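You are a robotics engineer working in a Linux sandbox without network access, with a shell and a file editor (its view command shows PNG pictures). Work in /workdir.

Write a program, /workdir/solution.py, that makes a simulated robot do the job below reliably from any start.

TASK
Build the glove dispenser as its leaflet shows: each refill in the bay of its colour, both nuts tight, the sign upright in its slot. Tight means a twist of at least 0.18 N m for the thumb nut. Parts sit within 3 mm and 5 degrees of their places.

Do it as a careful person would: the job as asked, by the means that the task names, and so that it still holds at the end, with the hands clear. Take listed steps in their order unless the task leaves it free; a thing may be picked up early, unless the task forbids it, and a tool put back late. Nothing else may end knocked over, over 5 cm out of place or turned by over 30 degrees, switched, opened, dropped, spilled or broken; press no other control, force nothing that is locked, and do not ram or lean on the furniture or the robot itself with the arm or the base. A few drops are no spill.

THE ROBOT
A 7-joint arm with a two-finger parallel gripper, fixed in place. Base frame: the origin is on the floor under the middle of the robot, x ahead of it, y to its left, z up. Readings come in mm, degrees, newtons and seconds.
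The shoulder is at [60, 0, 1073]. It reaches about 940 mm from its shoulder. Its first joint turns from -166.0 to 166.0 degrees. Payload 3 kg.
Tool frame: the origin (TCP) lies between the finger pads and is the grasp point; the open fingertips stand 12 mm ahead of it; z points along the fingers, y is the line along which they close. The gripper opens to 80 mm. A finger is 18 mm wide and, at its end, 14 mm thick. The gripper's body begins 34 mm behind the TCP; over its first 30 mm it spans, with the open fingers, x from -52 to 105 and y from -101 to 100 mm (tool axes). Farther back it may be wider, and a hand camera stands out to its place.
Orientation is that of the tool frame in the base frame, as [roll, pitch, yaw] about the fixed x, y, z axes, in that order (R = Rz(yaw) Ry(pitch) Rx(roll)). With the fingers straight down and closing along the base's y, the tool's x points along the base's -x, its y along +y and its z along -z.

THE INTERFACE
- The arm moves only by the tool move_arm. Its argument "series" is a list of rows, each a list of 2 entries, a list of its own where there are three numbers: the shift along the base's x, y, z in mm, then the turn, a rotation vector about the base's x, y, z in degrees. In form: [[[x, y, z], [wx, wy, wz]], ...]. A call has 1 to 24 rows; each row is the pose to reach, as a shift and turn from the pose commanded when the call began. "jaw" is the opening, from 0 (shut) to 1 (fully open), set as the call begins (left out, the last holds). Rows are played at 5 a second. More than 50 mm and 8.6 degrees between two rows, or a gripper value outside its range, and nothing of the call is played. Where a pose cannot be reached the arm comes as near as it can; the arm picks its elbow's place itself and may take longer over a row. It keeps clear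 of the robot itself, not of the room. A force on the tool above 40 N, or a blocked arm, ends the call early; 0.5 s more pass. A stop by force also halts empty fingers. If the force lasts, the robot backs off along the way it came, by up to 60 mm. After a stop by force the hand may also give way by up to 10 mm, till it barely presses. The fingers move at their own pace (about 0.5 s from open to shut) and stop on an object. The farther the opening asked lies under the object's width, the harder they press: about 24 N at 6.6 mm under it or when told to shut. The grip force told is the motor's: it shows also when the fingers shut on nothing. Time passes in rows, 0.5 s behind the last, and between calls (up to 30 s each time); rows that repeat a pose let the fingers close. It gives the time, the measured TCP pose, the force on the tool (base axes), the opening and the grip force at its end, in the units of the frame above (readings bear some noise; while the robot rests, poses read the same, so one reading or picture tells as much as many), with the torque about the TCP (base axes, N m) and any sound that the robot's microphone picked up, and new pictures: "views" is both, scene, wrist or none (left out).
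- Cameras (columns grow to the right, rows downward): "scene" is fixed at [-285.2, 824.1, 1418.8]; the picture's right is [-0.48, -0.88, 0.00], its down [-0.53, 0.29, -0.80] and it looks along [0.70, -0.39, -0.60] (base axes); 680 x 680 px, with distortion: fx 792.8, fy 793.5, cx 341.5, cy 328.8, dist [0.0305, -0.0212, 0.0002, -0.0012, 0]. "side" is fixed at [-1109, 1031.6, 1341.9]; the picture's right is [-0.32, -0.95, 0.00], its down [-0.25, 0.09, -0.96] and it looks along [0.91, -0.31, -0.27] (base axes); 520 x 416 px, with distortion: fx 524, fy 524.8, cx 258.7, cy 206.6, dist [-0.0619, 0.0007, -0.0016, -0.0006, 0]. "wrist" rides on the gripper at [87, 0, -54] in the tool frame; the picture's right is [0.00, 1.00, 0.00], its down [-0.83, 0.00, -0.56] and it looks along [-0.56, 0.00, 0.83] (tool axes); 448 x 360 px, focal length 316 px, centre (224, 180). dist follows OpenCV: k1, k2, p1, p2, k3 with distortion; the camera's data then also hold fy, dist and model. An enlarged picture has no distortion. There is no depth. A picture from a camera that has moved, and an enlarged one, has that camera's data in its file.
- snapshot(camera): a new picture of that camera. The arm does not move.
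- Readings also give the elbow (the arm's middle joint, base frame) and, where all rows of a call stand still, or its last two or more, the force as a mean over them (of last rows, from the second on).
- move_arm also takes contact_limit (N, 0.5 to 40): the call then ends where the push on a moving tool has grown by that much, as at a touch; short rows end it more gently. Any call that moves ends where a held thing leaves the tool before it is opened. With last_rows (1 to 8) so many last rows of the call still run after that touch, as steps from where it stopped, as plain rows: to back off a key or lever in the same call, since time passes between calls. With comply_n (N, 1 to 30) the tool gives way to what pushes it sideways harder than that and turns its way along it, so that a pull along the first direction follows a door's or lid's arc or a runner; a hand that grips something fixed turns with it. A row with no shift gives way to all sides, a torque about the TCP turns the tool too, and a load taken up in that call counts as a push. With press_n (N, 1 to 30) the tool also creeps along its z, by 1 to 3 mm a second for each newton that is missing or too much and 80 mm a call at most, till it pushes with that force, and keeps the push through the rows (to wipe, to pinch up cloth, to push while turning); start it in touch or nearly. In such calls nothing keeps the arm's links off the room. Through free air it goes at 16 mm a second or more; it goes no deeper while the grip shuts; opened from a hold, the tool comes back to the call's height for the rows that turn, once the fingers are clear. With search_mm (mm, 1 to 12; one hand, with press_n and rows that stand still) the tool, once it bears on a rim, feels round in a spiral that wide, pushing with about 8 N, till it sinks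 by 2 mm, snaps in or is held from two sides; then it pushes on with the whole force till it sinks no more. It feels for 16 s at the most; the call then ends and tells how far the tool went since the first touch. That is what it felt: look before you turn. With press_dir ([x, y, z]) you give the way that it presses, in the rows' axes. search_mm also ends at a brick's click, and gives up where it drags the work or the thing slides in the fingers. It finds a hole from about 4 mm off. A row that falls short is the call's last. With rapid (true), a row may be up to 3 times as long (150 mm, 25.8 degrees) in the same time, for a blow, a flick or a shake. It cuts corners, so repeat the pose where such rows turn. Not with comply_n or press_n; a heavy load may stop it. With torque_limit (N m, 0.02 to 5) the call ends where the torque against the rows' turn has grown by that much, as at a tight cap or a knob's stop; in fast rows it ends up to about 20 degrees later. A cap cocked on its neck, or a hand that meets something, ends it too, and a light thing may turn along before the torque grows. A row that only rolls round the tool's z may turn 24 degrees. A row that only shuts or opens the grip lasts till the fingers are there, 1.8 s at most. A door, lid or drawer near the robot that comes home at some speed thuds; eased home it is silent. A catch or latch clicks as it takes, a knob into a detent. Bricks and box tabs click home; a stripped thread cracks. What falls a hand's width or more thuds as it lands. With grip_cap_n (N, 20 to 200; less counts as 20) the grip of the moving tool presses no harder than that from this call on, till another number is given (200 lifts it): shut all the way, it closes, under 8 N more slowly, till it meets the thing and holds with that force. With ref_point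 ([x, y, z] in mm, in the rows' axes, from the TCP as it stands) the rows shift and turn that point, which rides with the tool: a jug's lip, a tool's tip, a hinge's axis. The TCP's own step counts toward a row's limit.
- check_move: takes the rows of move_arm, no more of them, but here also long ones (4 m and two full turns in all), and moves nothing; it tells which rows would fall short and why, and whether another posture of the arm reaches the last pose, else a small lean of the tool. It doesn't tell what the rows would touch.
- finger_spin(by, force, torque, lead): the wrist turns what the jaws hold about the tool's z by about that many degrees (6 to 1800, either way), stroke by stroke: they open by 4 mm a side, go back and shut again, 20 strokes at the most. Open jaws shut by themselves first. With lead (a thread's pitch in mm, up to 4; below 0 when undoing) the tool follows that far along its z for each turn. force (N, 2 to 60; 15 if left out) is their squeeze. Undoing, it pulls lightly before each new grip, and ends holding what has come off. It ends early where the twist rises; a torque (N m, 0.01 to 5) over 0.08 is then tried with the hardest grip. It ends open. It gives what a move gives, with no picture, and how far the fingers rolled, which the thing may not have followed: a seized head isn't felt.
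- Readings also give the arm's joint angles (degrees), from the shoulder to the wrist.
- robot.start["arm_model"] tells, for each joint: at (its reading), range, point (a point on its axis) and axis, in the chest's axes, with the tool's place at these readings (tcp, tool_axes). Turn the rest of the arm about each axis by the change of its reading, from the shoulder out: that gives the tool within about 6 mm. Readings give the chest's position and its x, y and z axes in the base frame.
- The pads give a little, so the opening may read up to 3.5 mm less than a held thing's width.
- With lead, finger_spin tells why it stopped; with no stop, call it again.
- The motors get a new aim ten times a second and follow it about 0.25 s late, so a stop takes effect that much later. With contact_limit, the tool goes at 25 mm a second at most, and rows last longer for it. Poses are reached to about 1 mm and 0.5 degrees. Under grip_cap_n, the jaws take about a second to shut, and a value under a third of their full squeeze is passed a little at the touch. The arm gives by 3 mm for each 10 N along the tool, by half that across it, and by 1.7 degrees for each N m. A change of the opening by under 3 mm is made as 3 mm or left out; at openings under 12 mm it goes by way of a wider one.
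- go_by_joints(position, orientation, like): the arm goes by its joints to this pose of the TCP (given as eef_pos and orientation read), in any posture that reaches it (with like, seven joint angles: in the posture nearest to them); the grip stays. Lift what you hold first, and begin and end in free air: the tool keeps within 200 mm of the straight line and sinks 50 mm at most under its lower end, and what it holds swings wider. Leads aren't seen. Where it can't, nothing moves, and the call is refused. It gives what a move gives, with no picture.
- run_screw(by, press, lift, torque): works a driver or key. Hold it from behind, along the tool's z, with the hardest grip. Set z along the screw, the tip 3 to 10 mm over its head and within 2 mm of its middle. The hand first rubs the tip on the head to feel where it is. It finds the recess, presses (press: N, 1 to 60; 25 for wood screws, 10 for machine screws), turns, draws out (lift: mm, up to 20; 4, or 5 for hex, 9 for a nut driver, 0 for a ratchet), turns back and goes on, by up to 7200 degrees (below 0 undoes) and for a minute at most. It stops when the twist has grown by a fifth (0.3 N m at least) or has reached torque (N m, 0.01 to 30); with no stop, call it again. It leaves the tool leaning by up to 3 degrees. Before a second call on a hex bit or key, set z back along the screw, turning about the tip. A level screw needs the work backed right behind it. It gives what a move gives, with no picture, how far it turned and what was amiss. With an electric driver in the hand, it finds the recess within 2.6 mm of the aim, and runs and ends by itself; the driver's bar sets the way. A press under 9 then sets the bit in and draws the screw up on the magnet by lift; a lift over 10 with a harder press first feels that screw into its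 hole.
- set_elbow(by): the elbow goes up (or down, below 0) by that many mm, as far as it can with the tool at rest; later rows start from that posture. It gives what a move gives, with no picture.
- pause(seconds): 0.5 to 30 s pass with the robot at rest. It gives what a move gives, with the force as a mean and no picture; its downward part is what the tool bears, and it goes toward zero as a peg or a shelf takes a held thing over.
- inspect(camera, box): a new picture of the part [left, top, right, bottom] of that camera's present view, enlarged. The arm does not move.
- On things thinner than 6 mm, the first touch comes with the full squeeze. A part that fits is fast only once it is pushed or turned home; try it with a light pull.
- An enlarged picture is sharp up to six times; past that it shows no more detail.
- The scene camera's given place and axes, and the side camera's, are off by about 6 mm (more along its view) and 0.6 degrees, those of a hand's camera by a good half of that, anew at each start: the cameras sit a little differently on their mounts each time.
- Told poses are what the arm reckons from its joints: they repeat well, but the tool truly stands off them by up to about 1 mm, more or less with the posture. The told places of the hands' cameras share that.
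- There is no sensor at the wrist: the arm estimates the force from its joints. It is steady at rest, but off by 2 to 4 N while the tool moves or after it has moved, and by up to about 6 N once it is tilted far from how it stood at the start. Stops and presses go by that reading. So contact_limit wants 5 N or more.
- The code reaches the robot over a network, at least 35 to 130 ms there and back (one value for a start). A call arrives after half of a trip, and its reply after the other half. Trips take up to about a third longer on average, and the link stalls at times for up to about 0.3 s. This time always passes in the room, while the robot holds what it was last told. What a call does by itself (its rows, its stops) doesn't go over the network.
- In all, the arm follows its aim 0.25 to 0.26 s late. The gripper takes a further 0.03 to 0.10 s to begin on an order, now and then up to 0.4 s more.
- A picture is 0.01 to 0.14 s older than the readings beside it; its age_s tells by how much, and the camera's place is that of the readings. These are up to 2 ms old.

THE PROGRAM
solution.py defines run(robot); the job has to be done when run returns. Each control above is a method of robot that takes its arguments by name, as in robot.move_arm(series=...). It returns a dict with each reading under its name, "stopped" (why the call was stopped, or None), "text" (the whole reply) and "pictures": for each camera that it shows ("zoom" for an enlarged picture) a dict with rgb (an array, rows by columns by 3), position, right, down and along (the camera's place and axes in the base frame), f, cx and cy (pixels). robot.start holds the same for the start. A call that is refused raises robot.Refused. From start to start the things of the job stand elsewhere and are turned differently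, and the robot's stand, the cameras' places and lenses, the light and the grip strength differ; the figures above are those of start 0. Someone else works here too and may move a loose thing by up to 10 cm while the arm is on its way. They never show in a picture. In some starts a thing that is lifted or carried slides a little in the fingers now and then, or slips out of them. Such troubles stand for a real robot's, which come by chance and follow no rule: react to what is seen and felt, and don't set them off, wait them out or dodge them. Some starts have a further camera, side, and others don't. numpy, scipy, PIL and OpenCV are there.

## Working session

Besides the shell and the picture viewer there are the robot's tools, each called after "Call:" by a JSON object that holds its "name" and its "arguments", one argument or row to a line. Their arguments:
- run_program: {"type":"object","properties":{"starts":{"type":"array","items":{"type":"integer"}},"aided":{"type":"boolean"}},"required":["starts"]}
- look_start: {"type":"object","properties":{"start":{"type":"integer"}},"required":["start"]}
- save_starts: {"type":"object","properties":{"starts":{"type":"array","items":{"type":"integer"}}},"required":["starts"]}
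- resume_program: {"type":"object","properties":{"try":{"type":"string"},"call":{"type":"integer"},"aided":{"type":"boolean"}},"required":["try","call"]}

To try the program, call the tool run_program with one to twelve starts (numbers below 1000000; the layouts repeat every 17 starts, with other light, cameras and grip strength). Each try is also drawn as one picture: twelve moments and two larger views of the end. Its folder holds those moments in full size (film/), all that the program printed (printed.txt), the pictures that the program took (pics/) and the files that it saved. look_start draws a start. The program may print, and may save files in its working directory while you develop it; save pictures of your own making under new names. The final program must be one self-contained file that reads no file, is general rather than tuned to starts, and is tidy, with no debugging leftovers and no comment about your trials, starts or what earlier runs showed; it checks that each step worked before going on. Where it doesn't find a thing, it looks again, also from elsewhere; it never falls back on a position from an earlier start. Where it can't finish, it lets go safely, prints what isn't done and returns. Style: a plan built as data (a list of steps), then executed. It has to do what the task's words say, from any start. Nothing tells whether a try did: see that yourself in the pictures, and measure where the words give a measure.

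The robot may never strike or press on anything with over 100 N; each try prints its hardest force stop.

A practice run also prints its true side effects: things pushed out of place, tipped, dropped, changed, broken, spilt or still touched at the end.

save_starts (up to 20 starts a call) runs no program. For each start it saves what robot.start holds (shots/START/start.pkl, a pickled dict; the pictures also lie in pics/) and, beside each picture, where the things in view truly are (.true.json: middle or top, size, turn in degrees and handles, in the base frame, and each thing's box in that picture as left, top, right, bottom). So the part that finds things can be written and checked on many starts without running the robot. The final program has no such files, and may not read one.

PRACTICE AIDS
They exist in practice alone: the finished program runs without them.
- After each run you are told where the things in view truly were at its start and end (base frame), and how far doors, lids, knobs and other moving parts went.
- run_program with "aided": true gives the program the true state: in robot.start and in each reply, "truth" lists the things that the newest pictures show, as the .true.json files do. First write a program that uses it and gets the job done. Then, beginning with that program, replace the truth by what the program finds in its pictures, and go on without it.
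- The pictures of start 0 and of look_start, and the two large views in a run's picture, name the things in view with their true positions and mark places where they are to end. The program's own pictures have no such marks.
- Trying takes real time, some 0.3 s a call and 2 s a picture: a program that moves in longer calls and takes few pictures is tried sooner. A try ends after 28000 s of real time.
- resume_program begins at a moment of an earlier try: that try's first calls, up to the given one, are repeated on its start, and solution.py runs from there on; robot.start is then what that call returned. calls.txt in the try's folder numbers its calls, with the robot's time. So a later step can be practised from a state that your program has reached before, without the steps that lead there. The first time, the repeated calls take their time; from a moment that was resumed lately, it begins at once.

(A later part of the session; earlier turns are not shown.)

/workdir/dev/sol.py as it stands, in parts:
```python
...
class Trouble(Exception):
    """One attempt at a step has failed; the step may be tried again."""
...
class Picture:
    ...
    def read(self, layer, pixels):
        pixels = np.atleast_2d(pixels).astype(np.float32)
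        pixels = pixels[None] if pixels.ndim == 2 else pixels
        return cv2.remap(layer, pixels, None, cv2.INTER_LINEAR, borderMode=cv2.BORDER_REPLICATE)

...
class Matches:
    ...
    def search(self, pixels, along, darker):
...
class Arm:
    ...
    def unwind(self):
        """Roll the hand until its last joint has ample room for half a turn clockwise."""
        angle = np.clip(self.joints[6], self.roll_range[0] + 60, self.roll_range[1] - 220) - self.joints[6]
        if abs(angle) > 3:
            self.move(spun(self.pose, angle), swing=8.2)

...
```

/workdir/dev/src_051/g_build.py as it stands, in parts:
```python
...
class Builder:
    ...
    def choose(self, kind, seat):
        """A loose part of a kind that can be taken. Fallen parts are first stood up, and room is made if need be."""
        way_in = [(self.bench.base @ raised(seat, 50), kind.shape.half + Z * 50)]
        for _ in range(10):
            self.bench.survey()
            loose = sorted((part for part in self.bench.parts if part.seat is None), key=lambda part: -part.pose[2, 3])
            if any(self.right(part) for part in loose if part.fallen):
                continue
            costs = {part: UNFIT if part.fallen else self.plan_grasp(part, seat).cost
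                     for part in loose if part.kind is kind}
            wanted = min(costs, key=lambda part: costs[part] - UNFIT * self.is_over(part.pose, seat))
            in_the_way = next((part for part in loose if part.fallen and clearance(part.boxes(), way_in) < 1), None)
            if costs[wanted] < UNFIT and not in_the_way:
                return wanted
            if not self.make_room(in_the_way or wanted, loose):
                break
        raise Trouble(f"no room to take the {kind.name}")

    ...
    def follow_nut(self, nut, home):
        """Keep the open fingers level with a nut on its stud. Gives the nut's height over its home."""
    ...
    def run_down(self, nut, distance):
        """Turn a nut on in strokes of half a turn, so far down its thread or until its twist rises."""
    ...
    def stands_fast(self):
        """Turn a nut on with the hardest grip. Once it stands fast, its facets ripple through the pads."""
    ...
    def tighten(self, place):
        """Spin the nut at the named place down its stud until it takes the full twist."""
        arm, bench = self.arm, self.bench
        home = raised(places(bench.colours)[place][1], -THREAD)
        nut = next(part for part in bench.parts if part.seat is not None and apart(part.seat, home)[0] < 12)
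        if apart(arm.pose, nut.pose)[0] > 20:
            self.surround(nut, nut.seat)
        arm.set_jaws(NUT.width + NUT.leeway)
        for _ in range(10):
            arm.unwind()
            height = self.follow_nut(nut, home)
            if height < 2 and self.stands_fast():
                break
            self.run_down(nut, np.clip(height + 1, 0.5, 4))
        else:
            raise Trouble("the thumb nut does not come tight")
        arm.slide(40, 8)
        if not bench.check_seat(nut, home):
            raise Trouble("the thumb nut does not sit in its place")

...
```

```bash
cd /workdir && cat > dev/sf2.py <<'E'
import re,glob,sys,numpy as np
rows=[]
for d in sorted(glob.glob('/workdir/runs/0[45]*_start*')):
    n=int(d.split('/')[-1][:3])
    if n<44: continue
    try: L=open(d+'/printed.txt').read().splitlines()
    except: continue
    h=None
    for i,l in enumerate(L):
        if 'HEIGHT follow_nut' in l: h=float(l.split()[-1])
        if l.startswith('> stands_fast'):
            g=[];f=[];j=i+1;res=None
            while j<len(L) and 'HEIGHT stands_fast' not in L[j] and not L[j].startswith('!'):
                m=re.search(r' g([\d.]+)/([\d.]+)',L[j])
                if m and L[j].lstrip().startswith('#'): g.append(float(m[1]));f.append(float(m[2]))
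                j+=1
            if j>=len(L) or L[j].startswith('!'): continue
            res=L[j].split()[-1]
            seat=None
            if res=='True':
                for k in range(j,min(j+30,len(L))):
                    if 'SEAT thumb nut [' in L[k]:
                        seat=float(L[k].split('[')[1].split()[2]);break
            rows.append((d.split('/')[-1],h,res,seat,np.median(f[:-1]),g[:-1]))
import pickle;pickle.dump(rows,open('/tmp/sf.pkl','wb'))
print(len(rows),sum(r[2]=='True' for r in rows))
T=[r for r in rows if r[2]=='True']
amp=np.array([np.ptp(r[5][1:]) for r in T]).round(1)
print('amp true',dict(zip(*np.unique(amp,return_counts=True))))
F=[r for r in rows if r[2]!='True']
amp=np.array([np.ptp(r[5][1:]) for r in F]).round(1)
print('amp false',dict(zip(*np.unique(amp,return_counts=True))))
s=np.array([r[3] for r in T if r[3] is not None]);print('seat',np.percentile(s,[0,5,25,50,75,95,100]).round(2))
print('--- true with small amp or high seat')
for r in T:
    if np.ptp(r[5][1:])<0.5 or (r[3] or 0)>0.6: print(r[0],'h%.2f'%r[1],'seat',r[3],'F',r[4],r[5])
print('--- false')
for r in F: print(r[0],'h%.2f'%r[1],'F',r[4],r[5])
E
python dev/sf2.py
```

```text
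265 142
amp true {np.float64(0.3): np.int64(7), np.float64(0.4): np.int64(18), np.float64(0.5): np.int64(39), np.float64(0.6): np.int64(37), np.float64(0.7): np.int64(31), np.float64(0.8): np.int64(10)}
amp false {np.float64(0.0): np.int64(114), np.float64(0.2): np.int64(4), np.float64(0.3): np.int64(3), np.float64(0.4): np.int64(1), np.float64(0.7): np.int64(1)}
seat [-0.39 -0.19  0.09  0.26  0.42  0.75  1.1 ]
--- true with small amp or high seat
045_start104 h1.07 seat 0.42 F 32.0 [24.8, 24.8, 24.8, 24.8, 24.8, 25.2, 24.8, 24.8, 24.8]
045_start106 h0.13 seat 0.83 F 28.0 [25.1, 25.2, 25.1, 24.6, 24.6, 25.2, 25.2, 24.8, 24.6]
045_start110 h0.47 seat 1.01 F 44.2 [24.6, 24.6, 25.1, 24.9, 24.4, 24.4, 24.9, 25.1, 24.6]
045_start111 h0.33 seat 0.8 F 32.0 [24.5, 24.5, 24.5, 24.5, 24.5, 24.8, 25.2, 25.2, 24.8]
045_start112 h0.03 seat -0.26 F 23.8 [24.8, 25.0, 24.8, 25.2, 25.2, 25.2, 24.8, 25.0, 25.2]
045_start112 h-0.30 seat -0.13 F 24.1 [24.8, 25.2, 25.2, 25.0, 24.8, 25.2, 25.2, 25.2, 24.8]
045_start113 h0.62 seat 0.44 F 28.0 [25.1, 25.1, 24.8, 24.8, 25.1, 25.1, 24.8, 24.8, 25.1]
045_start113 h1.10 seat 0.11 F 28.0 [25.1, 24.8, 24.8, 25.1, 25.1, 24.8, 24.8, 24.8, 25.1]
046_start115 h0.55 seat 0.69 F 27.1 [25.1, 25.1, 25.1, 25.1, 24.6, 24.8, 25.1, 25.1, 24.6]
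046_start119 h1.17 seat 0.44 F 23.2 [24.8, 25.2, 24.8, 24.8, 25.2, 25.2, 24.8, 24.8, 25.2]
046_start119 h-1.06 seat -0.13 F 22.9 [24.8, 25.2, 25.2, 25.2, 24.8, 24.8, 25.2, 25.2, 24.8]
046_start121 h0.14 seat 0.69 F 39.9 [25.1, 24.8, 24.5, 24.6, 25.1, 25.1, 24.6, 24.5, 24.9]
046_start122 h0.29 seat 0.22 F 23.1 [25.2, 24.8, 25.0, 25.2, 25.2, 24.8, 24.8, 25.2, 25.2]
046_start122 h0.41 seat 0.14 F 23.0 [25.2, 25.0, 25.2, 25.2, 24.8, 24.8, 25.2, 25.2, 25.0]
046_start125 h0.30 seat 0.38 F 31.1 [25.0, 25.0, 24.7, 24.7, 25.0, 25.0, 24.7, 24.7, 25.0]
047_start127 h-0.06 seat 0.2 F 25.8 [24.8, 24.8, 24.8, 25.1, 25.1, 24.8, 24.8, 25.1, 25.1]
047_start128 h0.10 seat 0.26 F 42.9 [25.0, 25.0, 24.6, 24.6, 25.0, 25.0, 24.6, 24.6, 25.0]
047_start128 h0.45 seat 0.29 F 42.9 [25.0, 24.6, 24.6, 24.6, 25.0, 25.0, 24.6, 24.6, 25.0]
047_start130 h0.19 seat 0.75 F 25.0 [24.6, 24.8, 25.3, 25.3, 24.6, 24.6, 25.3, 25.3, 24.8]
047_start133 h0.15 seat 0.46 F 26.9 [24.8, 25.2, 24.8, 24.8, 25.0, 25.2, 25.1, 24.8, 24.8]
047_start133 h-0.21 seat 0.1 F 26.9 [24.8, 24.9, 25.2, 25.2, 24.8, 24.8, 25.1, 25.2, 24.9]
047_start135 h0.82 seat 0.36 F 23.1 [24.8, 25.2, 25.2, 24.8, 24.8, 25.2, 25.2, 25.2, 24.8]
047_start135 h-0.68 seat -0.31 F 22.9 [24.8, 25.2, 25.2, 24.8, 24.8, 25.2, 25.2, 24.8, 24.8]
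047_start138 h0.65 seat 0.79 F 32.1 [25.0, 24.7, 24.8, 25.2, 25.0, 24.7, 24.7, 25.0, 25.0]
048_start142 h-0.35 seat 0.32 F 26.1 [24.8, 25.1, 24.8, 24.8, 25.1, 25.1, 24.8, 24.8, 25.1]
048_start145 h0.35 seat 0.75 F 23.0 [25.3, 25.3, 25.3, 24.6, 24.8, 25.3, 25.3, 24.8, 24.6]
048_start147 h0.00 seat 0.35 F 26.8 [25.2, 24.8, 25.2, 25.2, 24.8, 24.8, 25.1, 25.2, 24.9]
048_start147 h-0.24 seat 0.21 F 26.9 [24.8, 25.1, 25.2, 24.9, 24.8, 25.0, 25.2, 25.1, 24.8]
048_start149 h0.05 seat 0.68 F 30.1 [24.5, 25.3, 25.1, 24.7, 24.5, 25.1, 25.3, 24.9, 24.5]
051_start161 h0.04 seat 0.76 F 42.9 [24.9, 24.9, 24.6, 24.4, 24.4, 24.4, 24.4, 24.6, 25.1]
052_start163 h-0.26 seat 0.52 F 23.1 [25.0, 25.2, 24.8, 24.8, 25.2, 25.2, 25.0, 24.8, 25.0]
052_start163 h0.24 seat -0.14 F 23.1 [25.0, 24.8, 25.0, 25.2, 25.2, 24.8, 24.8, 25.2, 25.2]
052_start165 h0.11 seat 0.82 F 27.9 [24.6, 24.6, 25.3, 25.3, 25.0, 24.6, 25.0, 25.0, 25.0]
052_start167 h0.44 seat 1.1 F 32.1 [24.8, 25.2, 25.2, 24.8, 24.8, 24.8, 24.8, 24.8, 25.2]
052_start171 h-0.05 seat 0.14 F 45.0 [24.5, 24.5, 24.8, 24.8, 24.8, 24.5, 24.8, 24.8, 24.8]
052_start171 h0.07 seat 0.14 F 45.0 [24.5, 24.5, 24.5, 24.8, 24.8, 24.8, 24.5, 24.5, 24.8]
--- false
044_start97 h0.37 F 30.0 [25.2, 25.2, 25.2, 25.2, 25.2, 25.2, 25.2, 25.2, 25.2]
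044_start97 h1.65 F 30.0 [25.0, 25.0, 25.0, 25.0, 25.0, 25.0, 25.0, 25.0, 25.0]
044_start97 h1.23 F 29.8 [24.7, 24.7, 24.7, 24.7, 24.7, 24.7, 24.7, 24.7, 24.7]
044_start97 h0.43 F 30.1 [24.7, 24.7, 24.7, 24.7, 24.7, 24.7, 24.7, 24.7, 24.7]
045_start104 h1.98 F 32.2 [25.2, 25.2, 25.2, 25.2, 25.2, 25.2, 25.2, 25.2, 25.2]
045_start104 h1.55 F 32.1 [24.5, 24.5, 24.5, 24.5, 24.5, 24.5, 24.5, 24.5, 24.5]
045_start104 h0.79 F 32.0 [25.2, 25.2, 25.2, 25.2, 25.2, 25.2, 24.8, 24.5, 24.5]
045_start105 h1.79 F 35.8 [24.5, 24.5, 24.5, 24.5, 24.5, 24.5, 24.5, 24.5, 24.5]
045_start106 h0.76 F 28.0 [25.1, 25.1, 25.1, 25.1, 25.1, 25.1, 25.1, 25.1, 25.1]
045_start106 h1.91 F 28.1 [24.8, 24.8, 24.8, 24.8, 24.8, 24.8, 24.8, 24.8, 24.8]
045_start107 h1.96 F 30.8 [25.0, 25.0, 25.0, 25.0, 25.0, 25.0, 25.0, 25.0, 25.0]
045_start107 h1.58 F 31.2 [24.6, 24.6, 24.6, 24.6, 24.6, 24.6, 24.6, 24.6, 24.6]
045_start107 h0.80 F 31.2 [25.2, 25.2, 25.2, 25.2, 25.2, 25.2, 25.2, 25.2, 25.2]
045_start108 h0.98 F 38.0 [25.2, 25.2, 25.2, 25.2, 25.2, 25.2, 25.2, 25.2, 25.2]
045_start109 h1.84 F 24.1 [24.6, 24.6, 24.6, 24.6, 24.6, 24.6, 24.6, 24.6, 24.6]
045_start110 h1.04 F 44.0 [24.4, 24.4, 24.4, 24.4, 24.4, 24.4, 24.4, 24.4, 24.4]
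045_start111 h0.98 F 32.0 [24.8, 24.8, 24.8, 24.8, 24.8, 24.8, 24.8, 24.8, 24.8]
045_start112 h1.72 F 23.9 [25.0, 24.8, 24.8, 24.8, 24.8, 24.8, 24.8, 24.8, 24.8]
045_start112 h0.46 F 24.0 [25.0, 25.0, 25.0, 25.0, 25.0, 25.0, 25.0, 25.0, 25.2]
045_start113 h1.60 F 28.0 [24.5, 24.5, 24.8, 24.8, 24.8, 24.8, 24.8, 24.8, 24.8]
045_start114 h1.95 F 23.9 [24.6, 24.6, 24.6, 24.6, 24.6, 24.6, 24.6, 24.6, 24.6]
045_start114 h1.62 F 24.1 [24.6, 24.6, 24.6, 24.6, 24.6, 24.6, 24.6, 24.6, 24.6]
046_start115 h1.04 F 27.1 [24.6, 24.6, 24.6, 24.6, 24.6, 24.6, 24.6, 24.6, 24.6]
046_start116 h1.49 F 32.9 [24.5, 24.5, 24.5, 24.5, 24.5, 24.5, 24.5, 24.5, 24.5]
046_start116 h1.81 F 33.0 [25.0, 25.0, 25.0, 25.0, 25.0, 25.0, 25.0, 25.0, 25.0]
046_start117 h1.77 F 24.7 [25.0, 25.0, 25.0, 25.0, 25.0, 25.0, 25.0, 25.0, 25.0]
046_start118 h1.40 F 32.2 [25.2, 25.2, 25.2, 25.2, 25.2, 25.2, 25.2, 25.2, 25.2]
046_start119 h0.89 F 23.1 [24.8, 24.8, 24.8, 24.8, 24.8, 24.8, 24.8, 24.8, 24.8]
046_start120 h1.19 F 34.9 [24.6, 24.6, 24.6, 24.6, 24.6, 24.6, 24.6, 24.6, 24.6]
046_start121 h0.41 F 40.2 [25.1, 25.1, 25.1, 25.1, 25.1, 25.1, 25.1, 25.1, 25.1]
046_start121 h-1.07 F 40.0 [24.5, 24.5, 24.5, 24.5, 24.5, 24.5, 24.5, 24.5, 24.5]
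046_start122 h1.51 F 22.8 [25.0, 25.0, 25.0, 25.0, 25.0, 25.0, 25.0, 25.0, 25.0]
046_start124 h0.55 F 29.9 [24.6, 24.6, 24.6, 24.6, 24.6, 24.6, 24.6, 24.6, 24.6]
046_start124 h1.83 F 29.9 [25.3, 25.3, 25.3, 25.3, 25.3, 25.3, 25.3, 25.3, 25.3]
046_start124 h1.50 F 30.1 [24.6, 24.6, 24.6, 24.6, 24.6, 24.6, 24.6, 24.6, 24.6]
046_start124 h0.86 F 30.0 [25.0, 25.0, 25.0, 25.0, 25.0, 25.0, 25.0, 25.0, 25.0]
046_start125 h0.91 F 31.0 [25.0, 25.0, 25.0, 25.0, 25.0, 25.0, 25.0, 25.0, 25.0]
046_start126 h1.87 F 43.1 [24.4, 24.4, 24.4, 24.4, 24.4, 24.4, 24.4, 24.4, 24.4]
046_start126 h1.59 F 43.0 [24.9, 24.9, 24.9, 24.9, 24.9, 24.9, 24.9, 24.9, 24.9]
047_start127 h1.98 F 25.9 [25.1, 25.1, 25.1, 25.1, 25.1, 25.1, 25.1, 25.1, 25.1]
047_start127 h0.24 F 26.1 [25.1, 25.1, 25.1, 25.1, 25.1, 25.1, 25.1, 25.1, 24.8]
047_start128 h1.99 F 42.8 [25.0, 25.0, 25.0, 25.0, 25.0, 25.0, 25.0, 25.0, 25.0]
047_start129 h1.55 F 29.1 [24.6, 24.6, 24.6, 24.6, 24.6, 24.6, 24.6, 24.6, 24.6]
047_start129 h1.73 F 29.0 [24.6, 24.6, 24.6, 24.6, 24.6, 24.6, 24.6, 24.6, 24.6]
047_start129 h0.84 F 29.1 [25.2, 25.2, 25.2, 25.2, 25.2, 25.2, 25.2, 25.2, 25.2]
047_start130 h1.96 F 25.0 [24.6, 24.6, 24.6, 24.6, 24.6, 24.6, 24.6, 24.6, 24.6]
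047_start130 h0.37 F 25.0 [24.6, 24.6, 24.6, 24.6, 24.6, 24.6, 24.6, 24.6, 24.6]
047_start131 h1.93 F 42.1 [24.5, 24.5, 24.5, 24.5, 24.5, 24.5, 24.5, 24.5, 24.5]
047_start132 h1.94 F 26.0 [24.6, 24.6, 24.6, 24.6, 24.6, 24.6, 24.6, 24.6, 24.6]
047_start132 h1.50 F 25.9 [24.6, 24.6, 24.6, 24.6, 24.6, 24.6, 24.6, 24.6, 24.6]
047_start133 h1.80 F 27.0 [24.8, 24.8, 24.8, 24.8, 24.8, 24.8, 24.8, 24.8, 24.8]
047_start134 h1.82 F 32.0 [25.2, 25.2, 25.2, 25.2, 25.2, 25.2, 25.2, 25.2, 25.2]
047_start134 h-0.35 F 31.9 [24.7, 24.7, 24.7, 24.7, 24.7, 24.7, 24.7, 24.7, 24.7]
047_start135 h1.30 F 23.0 [25.2, 25.2, 25.2, 25.2, 25.2, 25.2, 25.2, 25.2, 25.2]
047_start136 h1.97 F 35.3 [24.6, 24.6, 24.6, 24.6, 24.6, 24.6, 24.6, 24.6, 24.6]
047_start137 h1.55 F 28.3 [24.7, 24.7, 24.7, 24.7, 24.7, 24.7, 24.7, 24.7, 24.7]
047_start137 h1.23 F 27.9 [25.2, 25.2, 25.2, 25.2, 25.2, 25.2, 25.2, 25.2, 25.2]
047_start138 h1.05 F 32.0 [24.7, 24.7, 24.7, 24.7, 24.7, 24.7, 24.7, 24.7, 24.7]
048_start140 h1.52 F 31.9 [25.1, 25.1, 25.1, 25.1, 25.1, 25.1, 25.1, 25.1, 25.1]
048_start140 h1.64 F 32.0 [24.6, 24.6, 24.6, 24.6, 24.6, 24.6, 24.6, 24.6, 24.6]
048_start140 h1.15 F 32.0 [25.1, 25.1, 25.1, 25.1, 25.1, 25.1, 25.1, 25.1, 25.1]
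048_start140 h0.78 F 31.9 [24.6, 24.6, 24.6, 24.6, 24.6, 24.6, 24.6, 24.6, 24.6]
048_start140 h0.46 F 31.9 [25.0, 25.0, 25.0, 25.0, 25.0, 24.6, 24.6, 24.6, 24.6]
048_start141 h1.81 F 33.9 [25.0, 25.0, 25.0, 25.0, 25.0, 25.0, 25.0, 25.0, 25.0]
048_start144 h1.94 F 39.9 [24.8, 24.8, 24.8, 24.8, 24.8, 24.8, 24.8, 24.8, 24.8]
048_start144 h1.05 F 40.1 [25.2, 25.2, 25.2, 25.2, 25.2, 25.2, 25.2, 25.2, 25.2]
048_start144 h0.64 F 39.9 [24.8, 24.8, 24.8, 24.8, 24.8, 24.8, 24.8, 24.8, 24.8]
048_start145 h1.46 F 23.0 [24.6, 24.6, 24.6, 24.6, 24.6, 24.6, 24.6, 24.6, 24.6]
048_start145 h0.32 F 23.0 [24.6, 24.6, 24.6, 24.6, 24.6, 24.6, 24.6, 24.6, 24.6]
048_start146 h1.87 F 24.2 [25.3, 25.3, 25.3, 25.3, 25.3, 25.3, 25.3, 25.3, 25.3]
048_start146 h1.96 F 24.1 [25.0, 25.0, 25.0, 25.0, 25.0, 25.0, 25.0, 25.0, 25.0]
048_start146 h1.00 F 23.9 [25.3, 25.3, 25.3, 25.3, 25.3, 25.3, 25.3, 25.3, 25.3]
048_start147 h1.22 F 27.0 [24.8, 24.8, 24.8, 24.8, 24.8, 24.8, 24.8, 24.8, 24.8]
048_start147 h0.07 F 27.1 [25.0, 25.0, 25.0, 25.0, 25.0, 25.0, 25.0, 25.0, 25.0]
048_start149 h1.28 F 30.0 [25.3, 25.3, 25.3, 25.3, 25.3, 25.3, 25.3, 25.3, 25.3]
048_start149 h0.61 F 30.0 [25.1, 25.3, 25.3, 25.3, 25.3, 25.3, 25.1, 25.1, 25.1]
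048_start150 h1.90 F 40.8 [25.0, 25.0, 25.0, 25.0, 25.0, 25.0, 25.0, 25.0, 25.0]
051_start143 h0.83 F 34.1 [24.9, 24.9, 24.9, 24.9, 24.9, 24.9, 24.9, 24.9, 24.9]
051_start143 h0.37 F 34.0 [24.6, 24.6, 24.6, 24.6, 24.6, 24.6, 24.6, 24.6, 24.6]
051_start143 h1.92 F 34.2 [24.6, 24.6, 24.6, 24.6, 24.6, 24.6, 24.6, 24.6, 24.6]
051_start151 h1.89 F 22.8 [24.6, 24.6, 24.6, 24.6, 24.6, 24.6, 24.6, 24.6, 24.6]
051_start152 h1.57 F 28.8 [25.1, 25.1, 25.1, 25.1, 25.1, 25.1, 25.1, 25.1, 25.1]
051_start153 h1.92 F 38.9 [24.3, 24.3, 24.3, 24.3, 24.3, 24.3, 24.3, 24.3, 24.3]
051_start153 h1.22 F 39.1 [24.3, 24.3, 24.3, 24.3, 24.3, 24.3, 24.3, 24.3, 24.3]
051_start154 h2.00 F 31.0 [24.8, 24.8, 24.8, 24.6, 24.6, 24.6, 24.6, 24.6, 24.6]
051_start154 h1.95 F 31.0 [24.6, 24.6, 24.6, 24.6, 24.6, 24.6, 24.6, 24.6, 24.6]
051_start155 h1.60 F 38.1 [24.8, 24.8, 24.8, 24.8, 24.8, 24.8, 24.8, 24.8, 24.8]
051_start155 h0.20 F 37.9 [24.8, 24.8, 24.8, 24.8, 24.8, 24.8, 24.8, 24.8, 24.8]
051_start156 h1.59 F 38.9 [24.8, 24.8, 24.8, 24.8, 24.8, 24.8, 24.8, 24.8, 24.8]
051_start156 h0.64 F 39.2 [24.8, 24.8, 24.8, 24.8, 24.8, 24.8, 24.8, 24.8, 24.8]
051_start156 h0.29 F 39.1 [24.4, 24.4, 24.4, 24.4, 24.4, 24.4, 24.4, 24.4, 24.4]
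051_start156 h0.52 F 39.2 [24.4, 24.4, 24.4, 24.4, 24.4, 24.4, 24.4, 24.4, 24.4]
051_start157 h0.55 F 23.1 [25.2, 25.2, 25.2, 25.2, 25.2, 25.2, 25.2, 25.2, 25.2]
051_start158 h1.11 F 30.1 [25.0, 25.0, 24.8, 24.8, 24.8, 24.8, 24.8, 24.8, 24.8]
051_start158 h1.23 F 30.1 [24.6, 24.6, 24.6, 24.6, 24.6, 24.6, 24.6, 24.6, 24.6]
051_start159 h0.56 F 43.9 [24.8, 24.6, 24.6, 24.6, 24.6, 24.6, 24.6, 24.6, 24.6]
051_start159 h0.11 F 44.0 [24.8, 24.8, 24.8, 24.8, 24.8, 24.8, 24.8, 24.8, 24.8]
051_start159 h-1.44 F 44.2 [24.8, 24.8, 24.8, 24.8, 24.8, 24.8, 24.8, 24.8, 24.8]
051_start160 h1.86 F 38.0 [24.5, 24.5, 24.5, 24.5, 24.5, 24.5, 24.5, 24.5, 24.5]
051_start160 h1.48 F 38.1 [25.1, 25.1, 25.1, 25.1, 25.1, 25.1, 25.1, 25.1, 25.1]
051_start160 h0.11 F 38.1 [24.5, 24.5, 24.5, 24.5, 24.5, 24.5, 24.5, 24.5, 24.5]
051_start161 h1.34 F 43.1 [24.9, 24.9, 24.9, 24.9, 24.9, 24.9, 24.9, 24.9, 24.9]
051_start161 h0.20 F 43.0 [24.9, 24.9, 24.9, 24.9, 24.9, 24.9, 24.6, 24.6, 24.6]
051_start161 h0.94 F 43.2 [24.4, 24.4, 24.4, 24.4, 24.4, 24.4, 24.4, 24.4, 24.4]
052_start162 h1.40 F 37.9 [25.2, 25.2, 25.2, 25.2, 25.2, 25.2, 25.2, 25.2, 25.2]
052_start162 h1.19 F 37.8 [24.5, 24.5, 24.5, 24.5, 24.5, 24.5, 24.5, 24.5, 24.5]
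052_start162 h1.48 F 38.1 [24.5, 24.5, 24.5, 24.5, 24.5, 24.5, 24.5, 24.5, 24.5]
052_start163 h1.70 F 23.1 [24.8, 24.8, 24.8, 24.8, 24.8, 24.8, 24.8, 24.8, 24.8]
052_start163 h1.10 F 22.8 [25.2, 25.2, 25.2, 25.2, 25.2, 25.2, 25.2, 25.2, 25.2]
052_start163 h0.76 F 23.1 [25.2, 25.2, 25.2, 25.2, 25.2, 25.2, 25.2, 25.2, 25.2]
052_start164 h1.77 F 33.0 [24.5, 24.5, 24.5, 24.5, 24.5, 24.5, 24.5, 24.5, 24.5]
052_start165 h1.69 F 28.1 [24.6, 24.6, 24.6, 24.6, 24.6, 24.6, 24.6, 24.6, 24.6]
052_start165 h1.81 F 28.0 [24.6, 24.6, 24.6, 24.6, 24.6, 24.6, 24.6, 24.6, 24.6]
052_start165 h0.47 F 28.0 [25.0, 25.0, 25.0, 25.0, 25.0, 25.0, 25.0, 25.0, 25.0]
052_start168 h1.47 F 24.0 [24.6, 24.6, 24.6, 24.6, 24.6, 24.6, 24.6, 24.6, 24.6]
052_start168 h0.50 F 24.1 [24.6, 24.6, 24.6, 24.6, 24.6, 24.6, 24.6, 24.6, 24.6]
052_start170 h1.82 F 32.8 [24.6, 24.6, 24.6, 24.6, 24.6, 24.6, 24.6, 24.6, 24.6]
052_start170 h0.74 F 33.0 [24.6, 24.6, 24.6, 24.6, 24.6, 24.6, 24.6, 24.6, 24.6]
052_start171 h1.08 F 45.0 [24.5, 24.5, 24.5, 24.5, 24.5, 24.5, 24.5, 24.5, 24.5]
052_start171 h1.89 F 45.0 [24.8, 24.8, 24.8, 24.8, 24.8, 24.8, 24.8, 24.8, 24.8]
052_start171 h1.00 F 45.1 [24.8, 24.8, 24.8, 24.8, 24.8, 24.8, 24.8, 24.8, 24.8]
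052_start172 h1.17 F 37.0 [24.4, 24.4, 24.4, 24.4, 24.4, 24.4, 24.4, 24.4, 24.4]
052_start172 h0.41 F 37.1 [24.6, 24.6, 24.6, 24.6, 24.6, 24.6, 24.6, 24.6, 24.6]
```

```bash
cd /workdir && cp -r dev/src dev/src_052 && python - <<'E'
p='dev/src/g_build.py'
s=open(p).read()
old=s[s.index('        for _ in range(10):\n            arm.unwind()\n            height = self.follow_nut'):s.index('        else:\n            raise Trouble("the thumb nut does not come tight")')]
new='''        fast = 0        # a loose nut may roll between the pads, which feels alike, so it has to stand fast in two grips
        for _ in range(16):
            arm.unwind()
            height = self.follow_nut(nut, home)
            fast = fast + 1 if height < 2 and self.stands_fast() else 0
            if fast == 2:
                break
            if not fast:
                self.run_down(nut, np.clip(height + 1, 0.5, 4))
'''
open(p,'w').write(s.replace(old,new))
E
cat dev/lg2.sh; W=210 dev/lg2.sh 052_start169 "does not sit in its place" 75 45
```

```text
#!/bin/bash
# lg2.sh run pattern before after [occurrence]
grep -v '^\s*$' /workdir/runs/$1/printed.txt | grep -v ' pause ' | grep -v "TEXT wrist_torque: [^|]*$" | sed 's/  */ /g; s/; the commanded.*//' > /tmp/lg2.txt
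n=$(grep -n -E "$2" /tmp/lg2.txt | sed -n "${5:-1}p" | cut -d: -f1)
sed -n "$((n-$3>0?n-$3:1)),$((n+$4))p" /tmp/lg2.txt | cut -c1-${W:-200}
 #595 t992 move_a 4 [[-18.5, -18.5, 87.0], [-5.5, 6.4, 0.5]] {'jaw': 1.0} -> [640.0, 306.3, 980.1] F[1.1, 1.3, -1.0] g79.7/0.0 q[15, 29, 16, 91, -10, 70, -8] 
 FIT88 refit_base x1 sup 0.89 col 1.00 seen 0.35 moved [ 0.38 -0.99 0.26 0.01 -0.01 -0.28] at [552.88 374.86 731.81] yaw -47.66 pics [598]
 #599 t998 move_a 11 [[-5.1, 31.3, -0.3], [0.0, -0.2, -70.0]] {'jaw': 1.0} -> [634.9, 338.1, 979.5] F[1.2, -1.0, 0.0] g79.7/0.1 q[22, 28, 8, 92, 3, 64, 56] 
 FIT89 refit_base x1 sup 0.91 col 0.75 seen 0.31 moved [ 0.62 -0.24 0. -0. -0.02 -0.01] at [553.13 374.24 731.81] yaw -47.67 pics [601]
 FIT90 pose_at_seat x1 sup 0.76 col 1.00 seen 1.00 moved [ 0.02 0. 0.16 0.16 -0.35 -0. ] at [659.04 323.4 822.58] yaw -47.67 pics [598, 601]
 SEAT thumb nut [ 0.02 0. 0.16 0.16 -0.35 -0. ]
> fit sign
> survey
 PARTS [('sign', [875.5, 195.5, 792.0])]
 GRASP sign cost 1.46 gap 22.0 grip [-0. 14. 46.83] pitch 14 posture [ 26.56 -15.16] [ 105.69 -100. ]
> surround sign
 GRASP sign cost 1.46 gap 22.0 grip [-0. 14. 46.83] pitch 14 posture [ 26.56 -15.16] [ 105.69 -100. ]
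 #602 t1002 move_a 9 [[228.3, -148.8, -80.5], [-0.1, -23.2, 54.3]] {'jaw': 1.0} -> [863.4, 188.9, 898.6] F[0.9, -0.1, -0.7] g79.7/0.1 q[5, 58, 12, 59, -8, 50, -12] 
 FIT91 see_loose x9 sup 0.80 col 1.00 seen 0.62 moved [-0.05 -0.87 -0.01 0. -0.16 -0.19] at [876.33 195.85 791.99] yaw 116.75 pics [605]
 GRASP sign cost 1.38 gap 22.0 grip [-0. 14. 46.83] pitch 14 posture [ 25.76 -14.93] [ 105.69 -100. ]
 #606 t1007 move_a 2 [[0.6, 0.6, -17.1], [-0.2, -0.1, -0.2]] {'jaw': 0.28, 'contact_limit': 12} -> [863.4, 189.5, 881.2] F[2.0, 0.0, -0.1] g22.0/0.1 q[6, 59, 12, 59, -8, 49, -12] 
 FIT92 see_loose x9 sup 0.82 col 1.00 seen 0.68 moved [ 0.21 -0.03 -0.01 -0.01 -0.13 0. ] at [876.27 196.05 791.98] yaw 116.76 pics [608]
 #609 t1009 move_a 2 [[0.0, 0.0, 0.0], [-0.1, 0.0, -0.1]] -> [863.4, 189.5, 881.3] F[2.0, 0.0, 0.1] g22.0/0.0 q[6, 59, 12, 59, -8, 49, -12] 
 #610 t1010 move_a 2 [[0.0, 0.0, 0.0], [-0.1, -0.1, -0.1]] -> [864.0, 189.6, 882.2] F[1.7, -0.2, -1.5] g22.0/0.1 q[6, 59, 12, 59, -9, 49, -11] 
 #611 t1013 move_a 9 [[-0.0, -0.0, -43.4], [0.0, 0.0, 0.0]] {'contact_limit': 7} -> [863.5, 189.6, 838.7] F[1.1, 0.9, -0.1] g22.0/0.1 q[6, 64, 11, 58, -9, 46, -11] 
> take sign
 #612 t1014 move_a 2 [[0.0, 0.0, 0.0], [0.0, 0.0, 0.0]] {'jaw': 0.0} -> [863.6, 189.5, 838.3] F[1.2, 0.7, -0.4] g4.0/42.8 q[6, 64, 11, 58, -9, 46, -11] 
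 #613 t1016 move_a 5 [[0.0, 0.0, 25.0], [0.0, 0.0, 0.0]] -> [863.2, 189.7, 863.6] F[0.5, 0.6, -1.6] g4.0/42.9 q[6, 61, 11, 59, -9, 48, -11] 
> line_up
 #614 t1018 move_a 6 [[0.0, 0.0, 135.1], [0.0, 0.0, 0.0]] -> [863.4, 190.1, 998.0] F[0.8, -0.5, -1.7] g4.0/42.6 q[6, 52, 12, 54, -7, 61, -11] 
 #615 t1021 move_a 16 [[-226.5, 241.6, 0.6], [-0.0, 0.3, 105.7]] -> [636.7, 430.9, 998.9] F[1.7, -0.9, -0.8] g4.0/43.1 q[5, 43, 41, 77, -13, 70, -90] 
 FIT93 see_load x19 sup 1.00 col 0.50 seen 0.57 moved [-0.71 4.36 -0.56 11.94 -0.01 0.03] at [630.64 438.68 951.82] yaw -137.47 pics [618, 619]
 FIT94 refit_base x1 sup 0.90 col 0.50 seen 0.32 moved [-1.77 -0.25 -0.39 0.03 0.02 0.2 ] at [551.75 375.37 731.42] yaw -47.46 pics [618, 619]
> gauge
 #620 t1028 move_a 9 [[-20.6, -22.6, -113.0], [8.8, 8.0, 0.0]] -> [616.5, 409.1, 886.0] F[-0.1, -0.3, 0.1] g4.0/42.5 q[-3, 50, 43, 88, -8, 57, -98] 
 #621 t1029 move_a 2 [[-0.0, -0.0, -5.3], [0.0, 0.0, 0.0]] -> [615.9, 409.0, 880.3] F[-0.2, -0.3, -0.2] g4.0/42.7 q[-2, 50, 43, 88, -8, 57, -98] 
 #622 t1030 move_a 2 [[0.0, 0.0, 0.0], [0.2, -0.0, 0.0]] -> [616.1, 409.1, 880.6] F[-0.9, -0.2, -0.1] g4.0/43.0 q[-3, 50, 43, 89, -8, 56, -98] 
 #623 t1031 move_a 2 [[-0.2, -0.7, 0.0], [0.0, 0.0, 0.0]] -> [615.8, 408.3, 880.2] F[-0.9, 0.5, -0.3] g4.0/42.9 q[-3, 50, 43, 89, -8, 56, -98] 
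 #624 t1034 move_a 24 [[-0.0, -0.0, -30.0], [0.0, 0.0, 0.0]] {'contact_limit': 6} -> [616.5, 408.5, 872.3] F[-0.5, 1.3, 0.3] g4.0/42.9 q[-2, 51, 43, 89, -8, 56, -98] stopped in row 11: the force on the tool cha
 TEXT wrist_torque: [-0.31, -0.05, 0.06] | stopped in row 11: the force on the tool changed by as much as was asked
 OFF [ 3.45 0.17 29.52 0.1 0.26 -0.04]
 #625 t1036 move_a 4 [[0.0, 0.0, 12.0], [0.0, 0.0, 0.0]] -> [616.2, 408.4, 883.7] F[-0.9, -1.2, -1.6] g4.0/42.7 q[-3, 50, 43, 89, -8, 56, -98] 
 #626 t1037 move_a 2 [[26.4, 15.5, 0.1], [-0.2, 0.2, 0.0]] -> [642.6, 423.8, 884.4] F[-0.5, -0.6, -0.3] g4.0/42.9 q[2, 55, 41, 78, -8, 62, -98] 
 FIT95 see_load x15 sup 0.90 col 0.50 seen 0.29 moved [ 0.04 2.79 -0.77 -2.5 0.1 -0.03] at [627.3 441.03 826.61] yaw -137.57 pics [628, 629]
 FIT96 refit_base x1 sup 0.89 col 0.50 seen 0.31 moved [ 0.45 -0.11 0.63 0.03 0. -0.16] at [551.97 374.96 732.05] yaw -47.62 pics [628, 629]
 FIT97 refine_base x1 sup 0.95 col 0.50 seen 0.14 moved [ 0.41 0.02 -0.11 0. 0. -0. ] at [552.26 374.67 731.93] yaw -47.62 pics [629]
> insert
> tip_in
 #630 t1041 move_a 3 [[-19.3, -17.3, -0.4], [0.4, 0.0, -0.1]] -> [623.2, 406.2, 883.7] F[-0.4, 2.0, -0.7] g4.0/42.8 q[-3, 51, 43, 87, -8, 58, -99] 
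 #631 t1042 move_a 2 [[-0.0, -0.0, -4.9], [0.0, 0.0, 0.0]] -> [623.5, 406.1, 878.9] F[0.4, 0.5, 1.4] g4.0/43.2 q[-3, 51, 43, 87, -8, 57, -99] 
 #632 t1043 move_a 2 [[-0.5, 0.0, -0.0], [0.0, 0.0, 0.0]] -> [623.5, 406.1, 879.1] F[0.4, 0.5, 1.4] g4.0/43.3 q[-3, 51, 43, 87, -8, 57, -99] 
 #633 t1044 move_a 2 [[-0.5, 0.0, -0.0], [0.0, 0.0, 0.0]] -> [622.5, 406.7, 878.9] F[1.0, 0.0, 0.7] g4.0/42.9 q[-3, 51, 43, 87, -8, 57, -99] 
 #634 t1045 move_a 2 [[0.1, -0.3, -0.0], [0.0, 0.0, 0.0]] -> [622.5, 406.7, 878.8] F[1.0, -0.1, 0.8] g4.0/43.0 q[-3, 51, 43, 87, -8, 57, -99] 
 #635 t1046 move_a 2 [[0.1, -0.3, -0.0], [0.0, 0.0, 0.0]] -> [621.9, 405.6, 878.8] F[0.6, 0.1, 1.3] g4.0/43.2 q[-3, 51, 43, 88, -8, 57, -99] 
 #636 t1047 move_a 2 [[0.5, 0.3, -0.0], [0.0, 0.0, 0.0]] -> [623.1, 405.3, 878.5] F[0.4, 0.5, 0.6] g4.0/42.9 q[-3, 51, 43, 87, -8, 57, -99] 
 #637 t1048 move_a 2 [[-0.2, 0.5, 0.0], [0.0, 0.0, 0.0]] -> [623.2, 406.3, 878.4] F[0.6, -0.1, 0.7] g4.0/43.3 q[-3, 51, 43, 87, -8, 57, -99] 
 #638 t1054 move_a 24 [[0.0, -0.0, -6.0], [0.0, 0.0, 0.0]] {'contact_limit': 12.0} -> [622.7, 406.3, 872.9] F[0.1, 1.0, -0.3] g4.0/43.0 q[-2, 52, 42, 87, -8, 57, -99] 
 #639 t1058 move_a 17 [[-2.8, 3.1, -11.7], [-2.2, -2.0, -0.0]] {'contact_limit': 12.0} -> [620.5, 409.6, 861.4] F[0.8, 0.1, -1.1] g4.0/43.2 q[0, 52, 41, 88, -10, 55, -97] 
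 OFF [-0.23 -0.02 3.28 0.1 0.15 0.08]
 OFF [-0.23 -0.02 3.28 0.1 0.15 0.08]
 #640 t1060 move_a 5 [[-0.0, -0.0, -6.3], [0.0, 0.0, 0.0]] {'contact_limit': 10} -> [620.5, 409.4, 854.9] F[0.1, 0.8, 0.8] g4.0/43.0 q[0, 52, 40, 88, -10, 54, -97] 
 FIT98 see_load x1 sup 0.98 col 0.50 seen 0.28 moved [ 0.08 0.35 -0.15 0.43 0.03 -0.01] at [607.49 424.63 796.24] yaw -137.55 pics [643]
 OFF [-0.01 0.37 -3.24 0.43 0.18 0.07]
> let_go
 #644 t1063 move_a 2 [[0.0, 0.0, 0.0], [0.0, 0.0, 0.0]] {'jaw': 0.09} -> [620.5, 409.3, 855.0] F[-0.1, 0.9, 1.2] g7.9/0.0 q[0, 52, 40, 88, -10, 54, -97] 
 #646 t1066 move_a 2 [[0.0, 0.0, 0.0], [0.0, 0.0, 0.0]] {'jaw': 0.3} -> [620.5, 409.3, 855.0] F[-0.1, 0.8, 1.3] g23.9/0.1 q[0, 52, 40, 88, -10, 54, -97] 
 #647 t1069 move_a 7 [[0.0, 0.0, 50.0], [0.0, 0.0, 0.0]] -> [620.0, 409.8, 905.3] F[1.1, 0.5, 0.1] g23.9/0.2 q[-2, 48, 42, 88, -8, 58, -96] 
> check_seat sign
 #648 t1070 move_a 6 [[6.5, -4.5, 111.5], [-23.4, -21.3, -0.0]] {'jaw': 1.0} -> [627.0, 404.8, 1016.8] F[1.3, 0.7, -1.3] g79.7/0.1 q[12, 33, 33, 86, -27, 68, -81] 
 FIT99 refit_base x1 sup 0.89 col 1.00 seen 0.58 moved [-0.36 0.34 -0.32 0.01 -0.02 -0. ] at [552.26 375.17 731.61] yaw -47.62 pics [650]
 #651 t1075 move_a 11 [[-31.7, -4.7, 0.1], [-0.0, 0.1, -70.0]] {'jaw': 1.0} -> [594.5, 400.1, 1016.4] F[1.0, -0.9, -1.0] g79.7/0.1 q[19, 30, 24, 85, -15, 75, -17] 
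 FIT100 refit_base x9 sup 0.80 col 1.00 seen 0.42 moved [ 0.59 0.16 -0.02 -0.01 -0.02 0.02] at [552.78 374.84 731.59] yaw -47.60 pics [653]
 FIT101 pose_at_seat x7 sup 0.99 col 1.00 seen 1.00 moved [-0.42 -3.09 7.86 -6.58 0.39 0.03] at [605.92 427.69 806.98] yaw -137.60 pics [650, 653]
 SEAT sign [-0.42 -3.09 7.86 -6.58 0.39 0.03]
 #654 t1081 move_a 9 [[-14.3, 22.6, 0.2], [-0.0, 0.0, -59.6]] {'jaw': 1.0} -> [581.0, 422.6, 1016.8] F[1.1, 0.3, -2.1] g79.7/0.1 q[24, 30, 17, 85, -4, 73, 38] 
 FIT102 refit_base x1 sup 0.82 col 1.00 seen 0.42 moved [ 0.24 0.1 -0.14 -0.04 -0. -0.08] at [553.01 374.74 731.45] yaw -47.68 pics [656]
 #657 t1086 move_a 11 [[19.5, -24.0, -0.4], [0.2, 0.1, 70.0]] {'jaw': 1.0} -> [600.1, 398.8, 1016.0] F[1.0, 1.1, 0.0] g79.7/0.1 q[19, 31, 24, 85, -17, 75, -26] 
 FIT103 refit_base x1 sup 0.82 col 1.00 seen 0.39 moved [-0.51 -0.24 0.27 -0.01 -0. 0.05] at [552.49 374.96 731.72] yaw -47.63 pics [659]
 FIT104 pose_at_seat x7 sup 0.94 col 0.75 seen 0.98 moved [-0.38 -3.02 7.85 -6.35 0.3 0. ] at [605.72 427.74 807.06] yaw -137.64 pics [656, 659]
 SEAT sign [-0.38 -3.02 7.85 -6.35 0.3 0. ]
! fit: Trouble the sign does not sit in its place
> recover
 #661 t1090 move_a 1 [[0.0, 0.0, 5.0], [0.0, 0.0, 0.0]] -> [599.9, 399.1, 1021.3] F[1.2, 0.9, -1.1] g79.7/0.1 q[19, 30, 24, 84, -17, 75, -26] 
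> fit sign
> check_seat sign
 #662 t1091 move_a 2 [[0.3, -0.4, -4.8], [-0.2, -0.2, 0.0]] {'jaw': 1.0} -> [600.9, 398.7, 1016.7] F[1.6, 0.4, 1.4] g79.7/0.1 q[19, 31, 24, 85, -17, 74, -26] 
 FIT105 refit_base x1 sup 0.82 col 1.00 seen 0.39 moved [-0.05 0.12 -0.17 -0.01 -0.01 0.04] at [552.55 375.08 731.55] yaw -47.59 pics [664]
 #665 t1096 move_a 11 [[-20.9, 24.3, -0.2], [0.1, 0.2, -70.0]] {'jaw': 1.0} -> [579.4, 422.9, 1016.4] F[0.7, 1.2, -0.8] g79.7/0.1 q[25, 29, 16, 86, -3, 73, 38] 
 FIT106 refit_base x1 sup 0.83 col 1.00 seen 0.43 moved [ 0.58 -0.04 0.21 -0.03 -0. -0.11] at [552.91 374.62 731.77] yaw -47.70 pics [667]
 FIT107 pose_at_seat x6 sup 0.95 col 0.81 seen 0.98 moved [ 0.41 3.04 7.76 6.41 -0.29 0.02] at [606.23 427.41 806.96] yaw 42.31 pics [664, 667]
 SEAT sign [ 0.41 3.04 7.76 6.41 -0.29 0.02]
 #668 t1099 move_a 2 [[1.0, -0.2, 0.1], [-0.1, -0.2, 0.0]] {'jaw': 1.0} -> [580.3, 422.4, 1016.5] F[0.1, 1.1, -1.2] g79.7/0.1 q[25, 29, 16, 86, -3, 73, 38] 
 FIT108 refit_base x1 sup 0.82 col 1.00 seen 0.42 moved [-0.07 0.06 -0.31 -0.02 -0. 0.01] at [552.91 374.71 731.46] yaw -47.69 pics [670]
 #671 t1104 move_a 11 [[20.6, -24.0, 0.0], [0.0, -0.2, 70.0]] {'jaw': 1.0} -> [601.1, 398.3, 1016.2] F[1.6, 0.7, -1.1] g79.7/0.0 q[18, 31, 26, 85, -18, 75, -26] 
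 FIT109 refit_base x1 sup 0.82 col 1.00 seen 0.39 moved [-0.52 -0.03 0.17 0.02 -0.01 0.07] at [552.54 375.07 731.63] yaw -47.62 pics [673]
 FIT110 pose_at_seat x6 sup 0.93 col 0.79 seen 0.98 moved [ 0.39 3.04 7.83 6.4 -0.33 0.02] at [605.77 427.95 806.89] yaw 42.38 pics [670, 673]
 SEAT sign [ 0.39 3.04 7.83 6.4 -0.33 0.02]
> survey
 PARTS [('sign', [605.8, 427.9, 806.9])]
 GRASP sign cost 0.30 gap 22.0 grip [ 0. 14. 44.5] pitch 6 posture [109.85 -97.8 ] [112.41 -95.65]
> surround sign
 GRASP sign cost 0.30 gap 22.0 grip [ 0. 14. 44.5] pitch 6 posture [109.85 -97.8 ] [112.41 -95.65]
 #674 t1109 move_a 10 [[17.3, 15.4, -106.5], [14.9, 3.1, 59.4]] {'jaw': 1.0} -> [618.5, 414.1, 910.3] F[0.7, -0.1, -1.1] g79.7/0.0 q[6, 42, 36, 90, -21, 56, -86] 
 FIT111 see_loose x9 sup 0.81 col 1.00 seen 0.66 moved [-1.03 0.01 -0. -0. 0.32 0.07] at [604.99 427.26 806.89] yaw 42.48 pics [676]
 GRASP sign cost 0.17 gap 22.0 grip [ 0. 14. 44.5] pitch 6 posture [110.44 -97.91] [112.41 -95.65]
 #677 t1112 move_a 2 [[-0.7, -0.7, -17.8], [-0.3, 0.0, 0.2]] {'jaw': 0.28, 'contact_limit': 12} -> [618.0, 413.4, 892.4] F[1.2, -0.4, -0.1] g21.8/0.2 q[6, 44, 36, 91, -21, 54, -85] 
 FIT112 see_loose x1 sup 0.92 col 1.00 seen 0.70 moved [ 0.29 0.01 -0. -0. -0.09 -0.02] at [605.2 427.46 806.89] yaw 42.45 pics [679]
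 #680 t1114 move_a 2 [[0.0, 0.0, 0.0], [-0.2, 0.0, 0.1]] -> [618.0, 413.5, 892.5] F[0.6, -0.2, -0.4] g21.8/0.0 q[7, 44, 36, 90, -22, 55, -86] 
 #681 t1116 move_a 2 [[0.0, 0.0, 0.0], [0.1, -0.1, -0.2]] -> [617.8, 413.4, 892.3] F[1.7, 0.4, -0.8] g21.8/0.0 q[7, 43, 35, 91, -22, 55, -85] 
 #682 t1117 move_a 2 [[0.0, 0.0, 0.0], [0.2, 0.2, 0.1]] -> [617.9, 413.4, 892.5] F[1.7, -0.9, -0.4] g21.8/0.0 q[6, 44, 36, 91, -21, 54, -86] 
 #683 t1118 move_a 2 [[0.0, 0.0, 0.0], [-0.2, 0.0, -0.2]] -> [618.0, 413.4, 892.5] F[1.1, -0.5, -0.9] g21.8/0.1 q[7, 44, 36, 90, -22, 55, -85] 
 #684 t1120 move_a 9 [[-0.0, -0.0, -42.9], [0.0, 0.0, 0.0]] {'contact_limit': 7} -> [618.0, 413.6, 849.5] F[1.9, -0.1, 0.8] g21.8/0.0 q[8, 48, 34, 90, -23, 51, -85] 
> take sign
 #685 t1121 move_a 2 [[0.0, 0.0, 0.0], [0.0, 0.0, 0.0]] {'jaw': 0.0} -> [617.9, 413.6, 849.3] F[1.7, -0.4, 0.6] g4.0/42.8 q[8, 48, 34, 90, -23, 51, -85] 
 #686 t1123 move_a 5 [[0.0, 0.0, 25.0], [0.0, 0.0, 0.0]] -> [617.7, 412.8, 873.6] F[0.4, 0.1, -1.4] g4.0/43.0 q[7, 45, 35, 91, -22, 53, -85] 
> line_up
 #687 t1125 move_a 6 [[0.0, 0.0, 128.8], [0.0, 0.0, 0.0]] -> [617.7, 413.0, 1003.3] F[0.8, -0.1, -1.6] g4.0/43.3 q[5, 36, 39, 86, -17, 66, -87] 
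 #688 t1126 move_a 2 [[18.4, 20.0, -0.9], [-4.7, -4.5, 0.1]] -> [635.7, 433.2, 1002.4] F[-1.0, -1.4, -2.2] g4.0/43.2 q[12, 40, 35, 78, -24, 69, -84] 
 #689 t1127 move_a 2 [[0.4, -0.2, -6.1], [0.2, 0.2, -0.3]] -> [636.5, 433.2, 996.3] F[-0.2, 0.0, -0.5] g4.0/43.3 q[12, 40, 35, 78, -23, 69, -83] 
 FIT113 see_load x75 sup 0.89 col 1.00 seen 0.61 moved [-0.72 0.15 0. -0.02 -0.07 0. ] at [627.54 443.92 952.1 ] yaw -137.79 pics [691, 692]
 FIT114 refit_base x1 sup 0.91 col 0.88 seen 0.43 moved [-0.25 -0.38 -0.51 0.02 0.01 -0.03] at [552.09 375. 731.12] yaw -47.65 pics [691, 692]
> gauge
 #693 t1137 move_a 9 [[-23.6, -21.3, -110.5], [0.0, -0.3, 0.1]] -> [612.2, 411.5, 885.6] F[1.7, -0.2, 0.5] g4.0/43.3 q[10, 42, 32, 93, -27, 53, -80] 
 #694 t1138 move_a 2 [[-0.0, -0.0, -4.8], [0.0, 0.0, 0.0]] -> [612.4, 411.6, 880.7] F[1.2, 0.9, 0.5] g4.0/42.6 q[10, 42, 32, 93, -27, 52, -80] 
 #695 t1139 move_a 2 [[0.0, 0.0, 0.0], [-0.1, 0.2, 0.1]] -> [612.4, 411.5, 880.8] F[1.2, 0.7, 0.6] g4.0/43.2 q[10, 42, 32, 93, -27, 52, -80] 
 #696 t1140 move_a 2 [[0.0, 0.0, 0.0], [-0.1, 0.2, 0.1]] -> [612.5, 411.6, 880.7] F[0.6, 0.5, 0.2] g4.0/43.1 q[10, 42, 32, 92, -27, 53, -81] 
```

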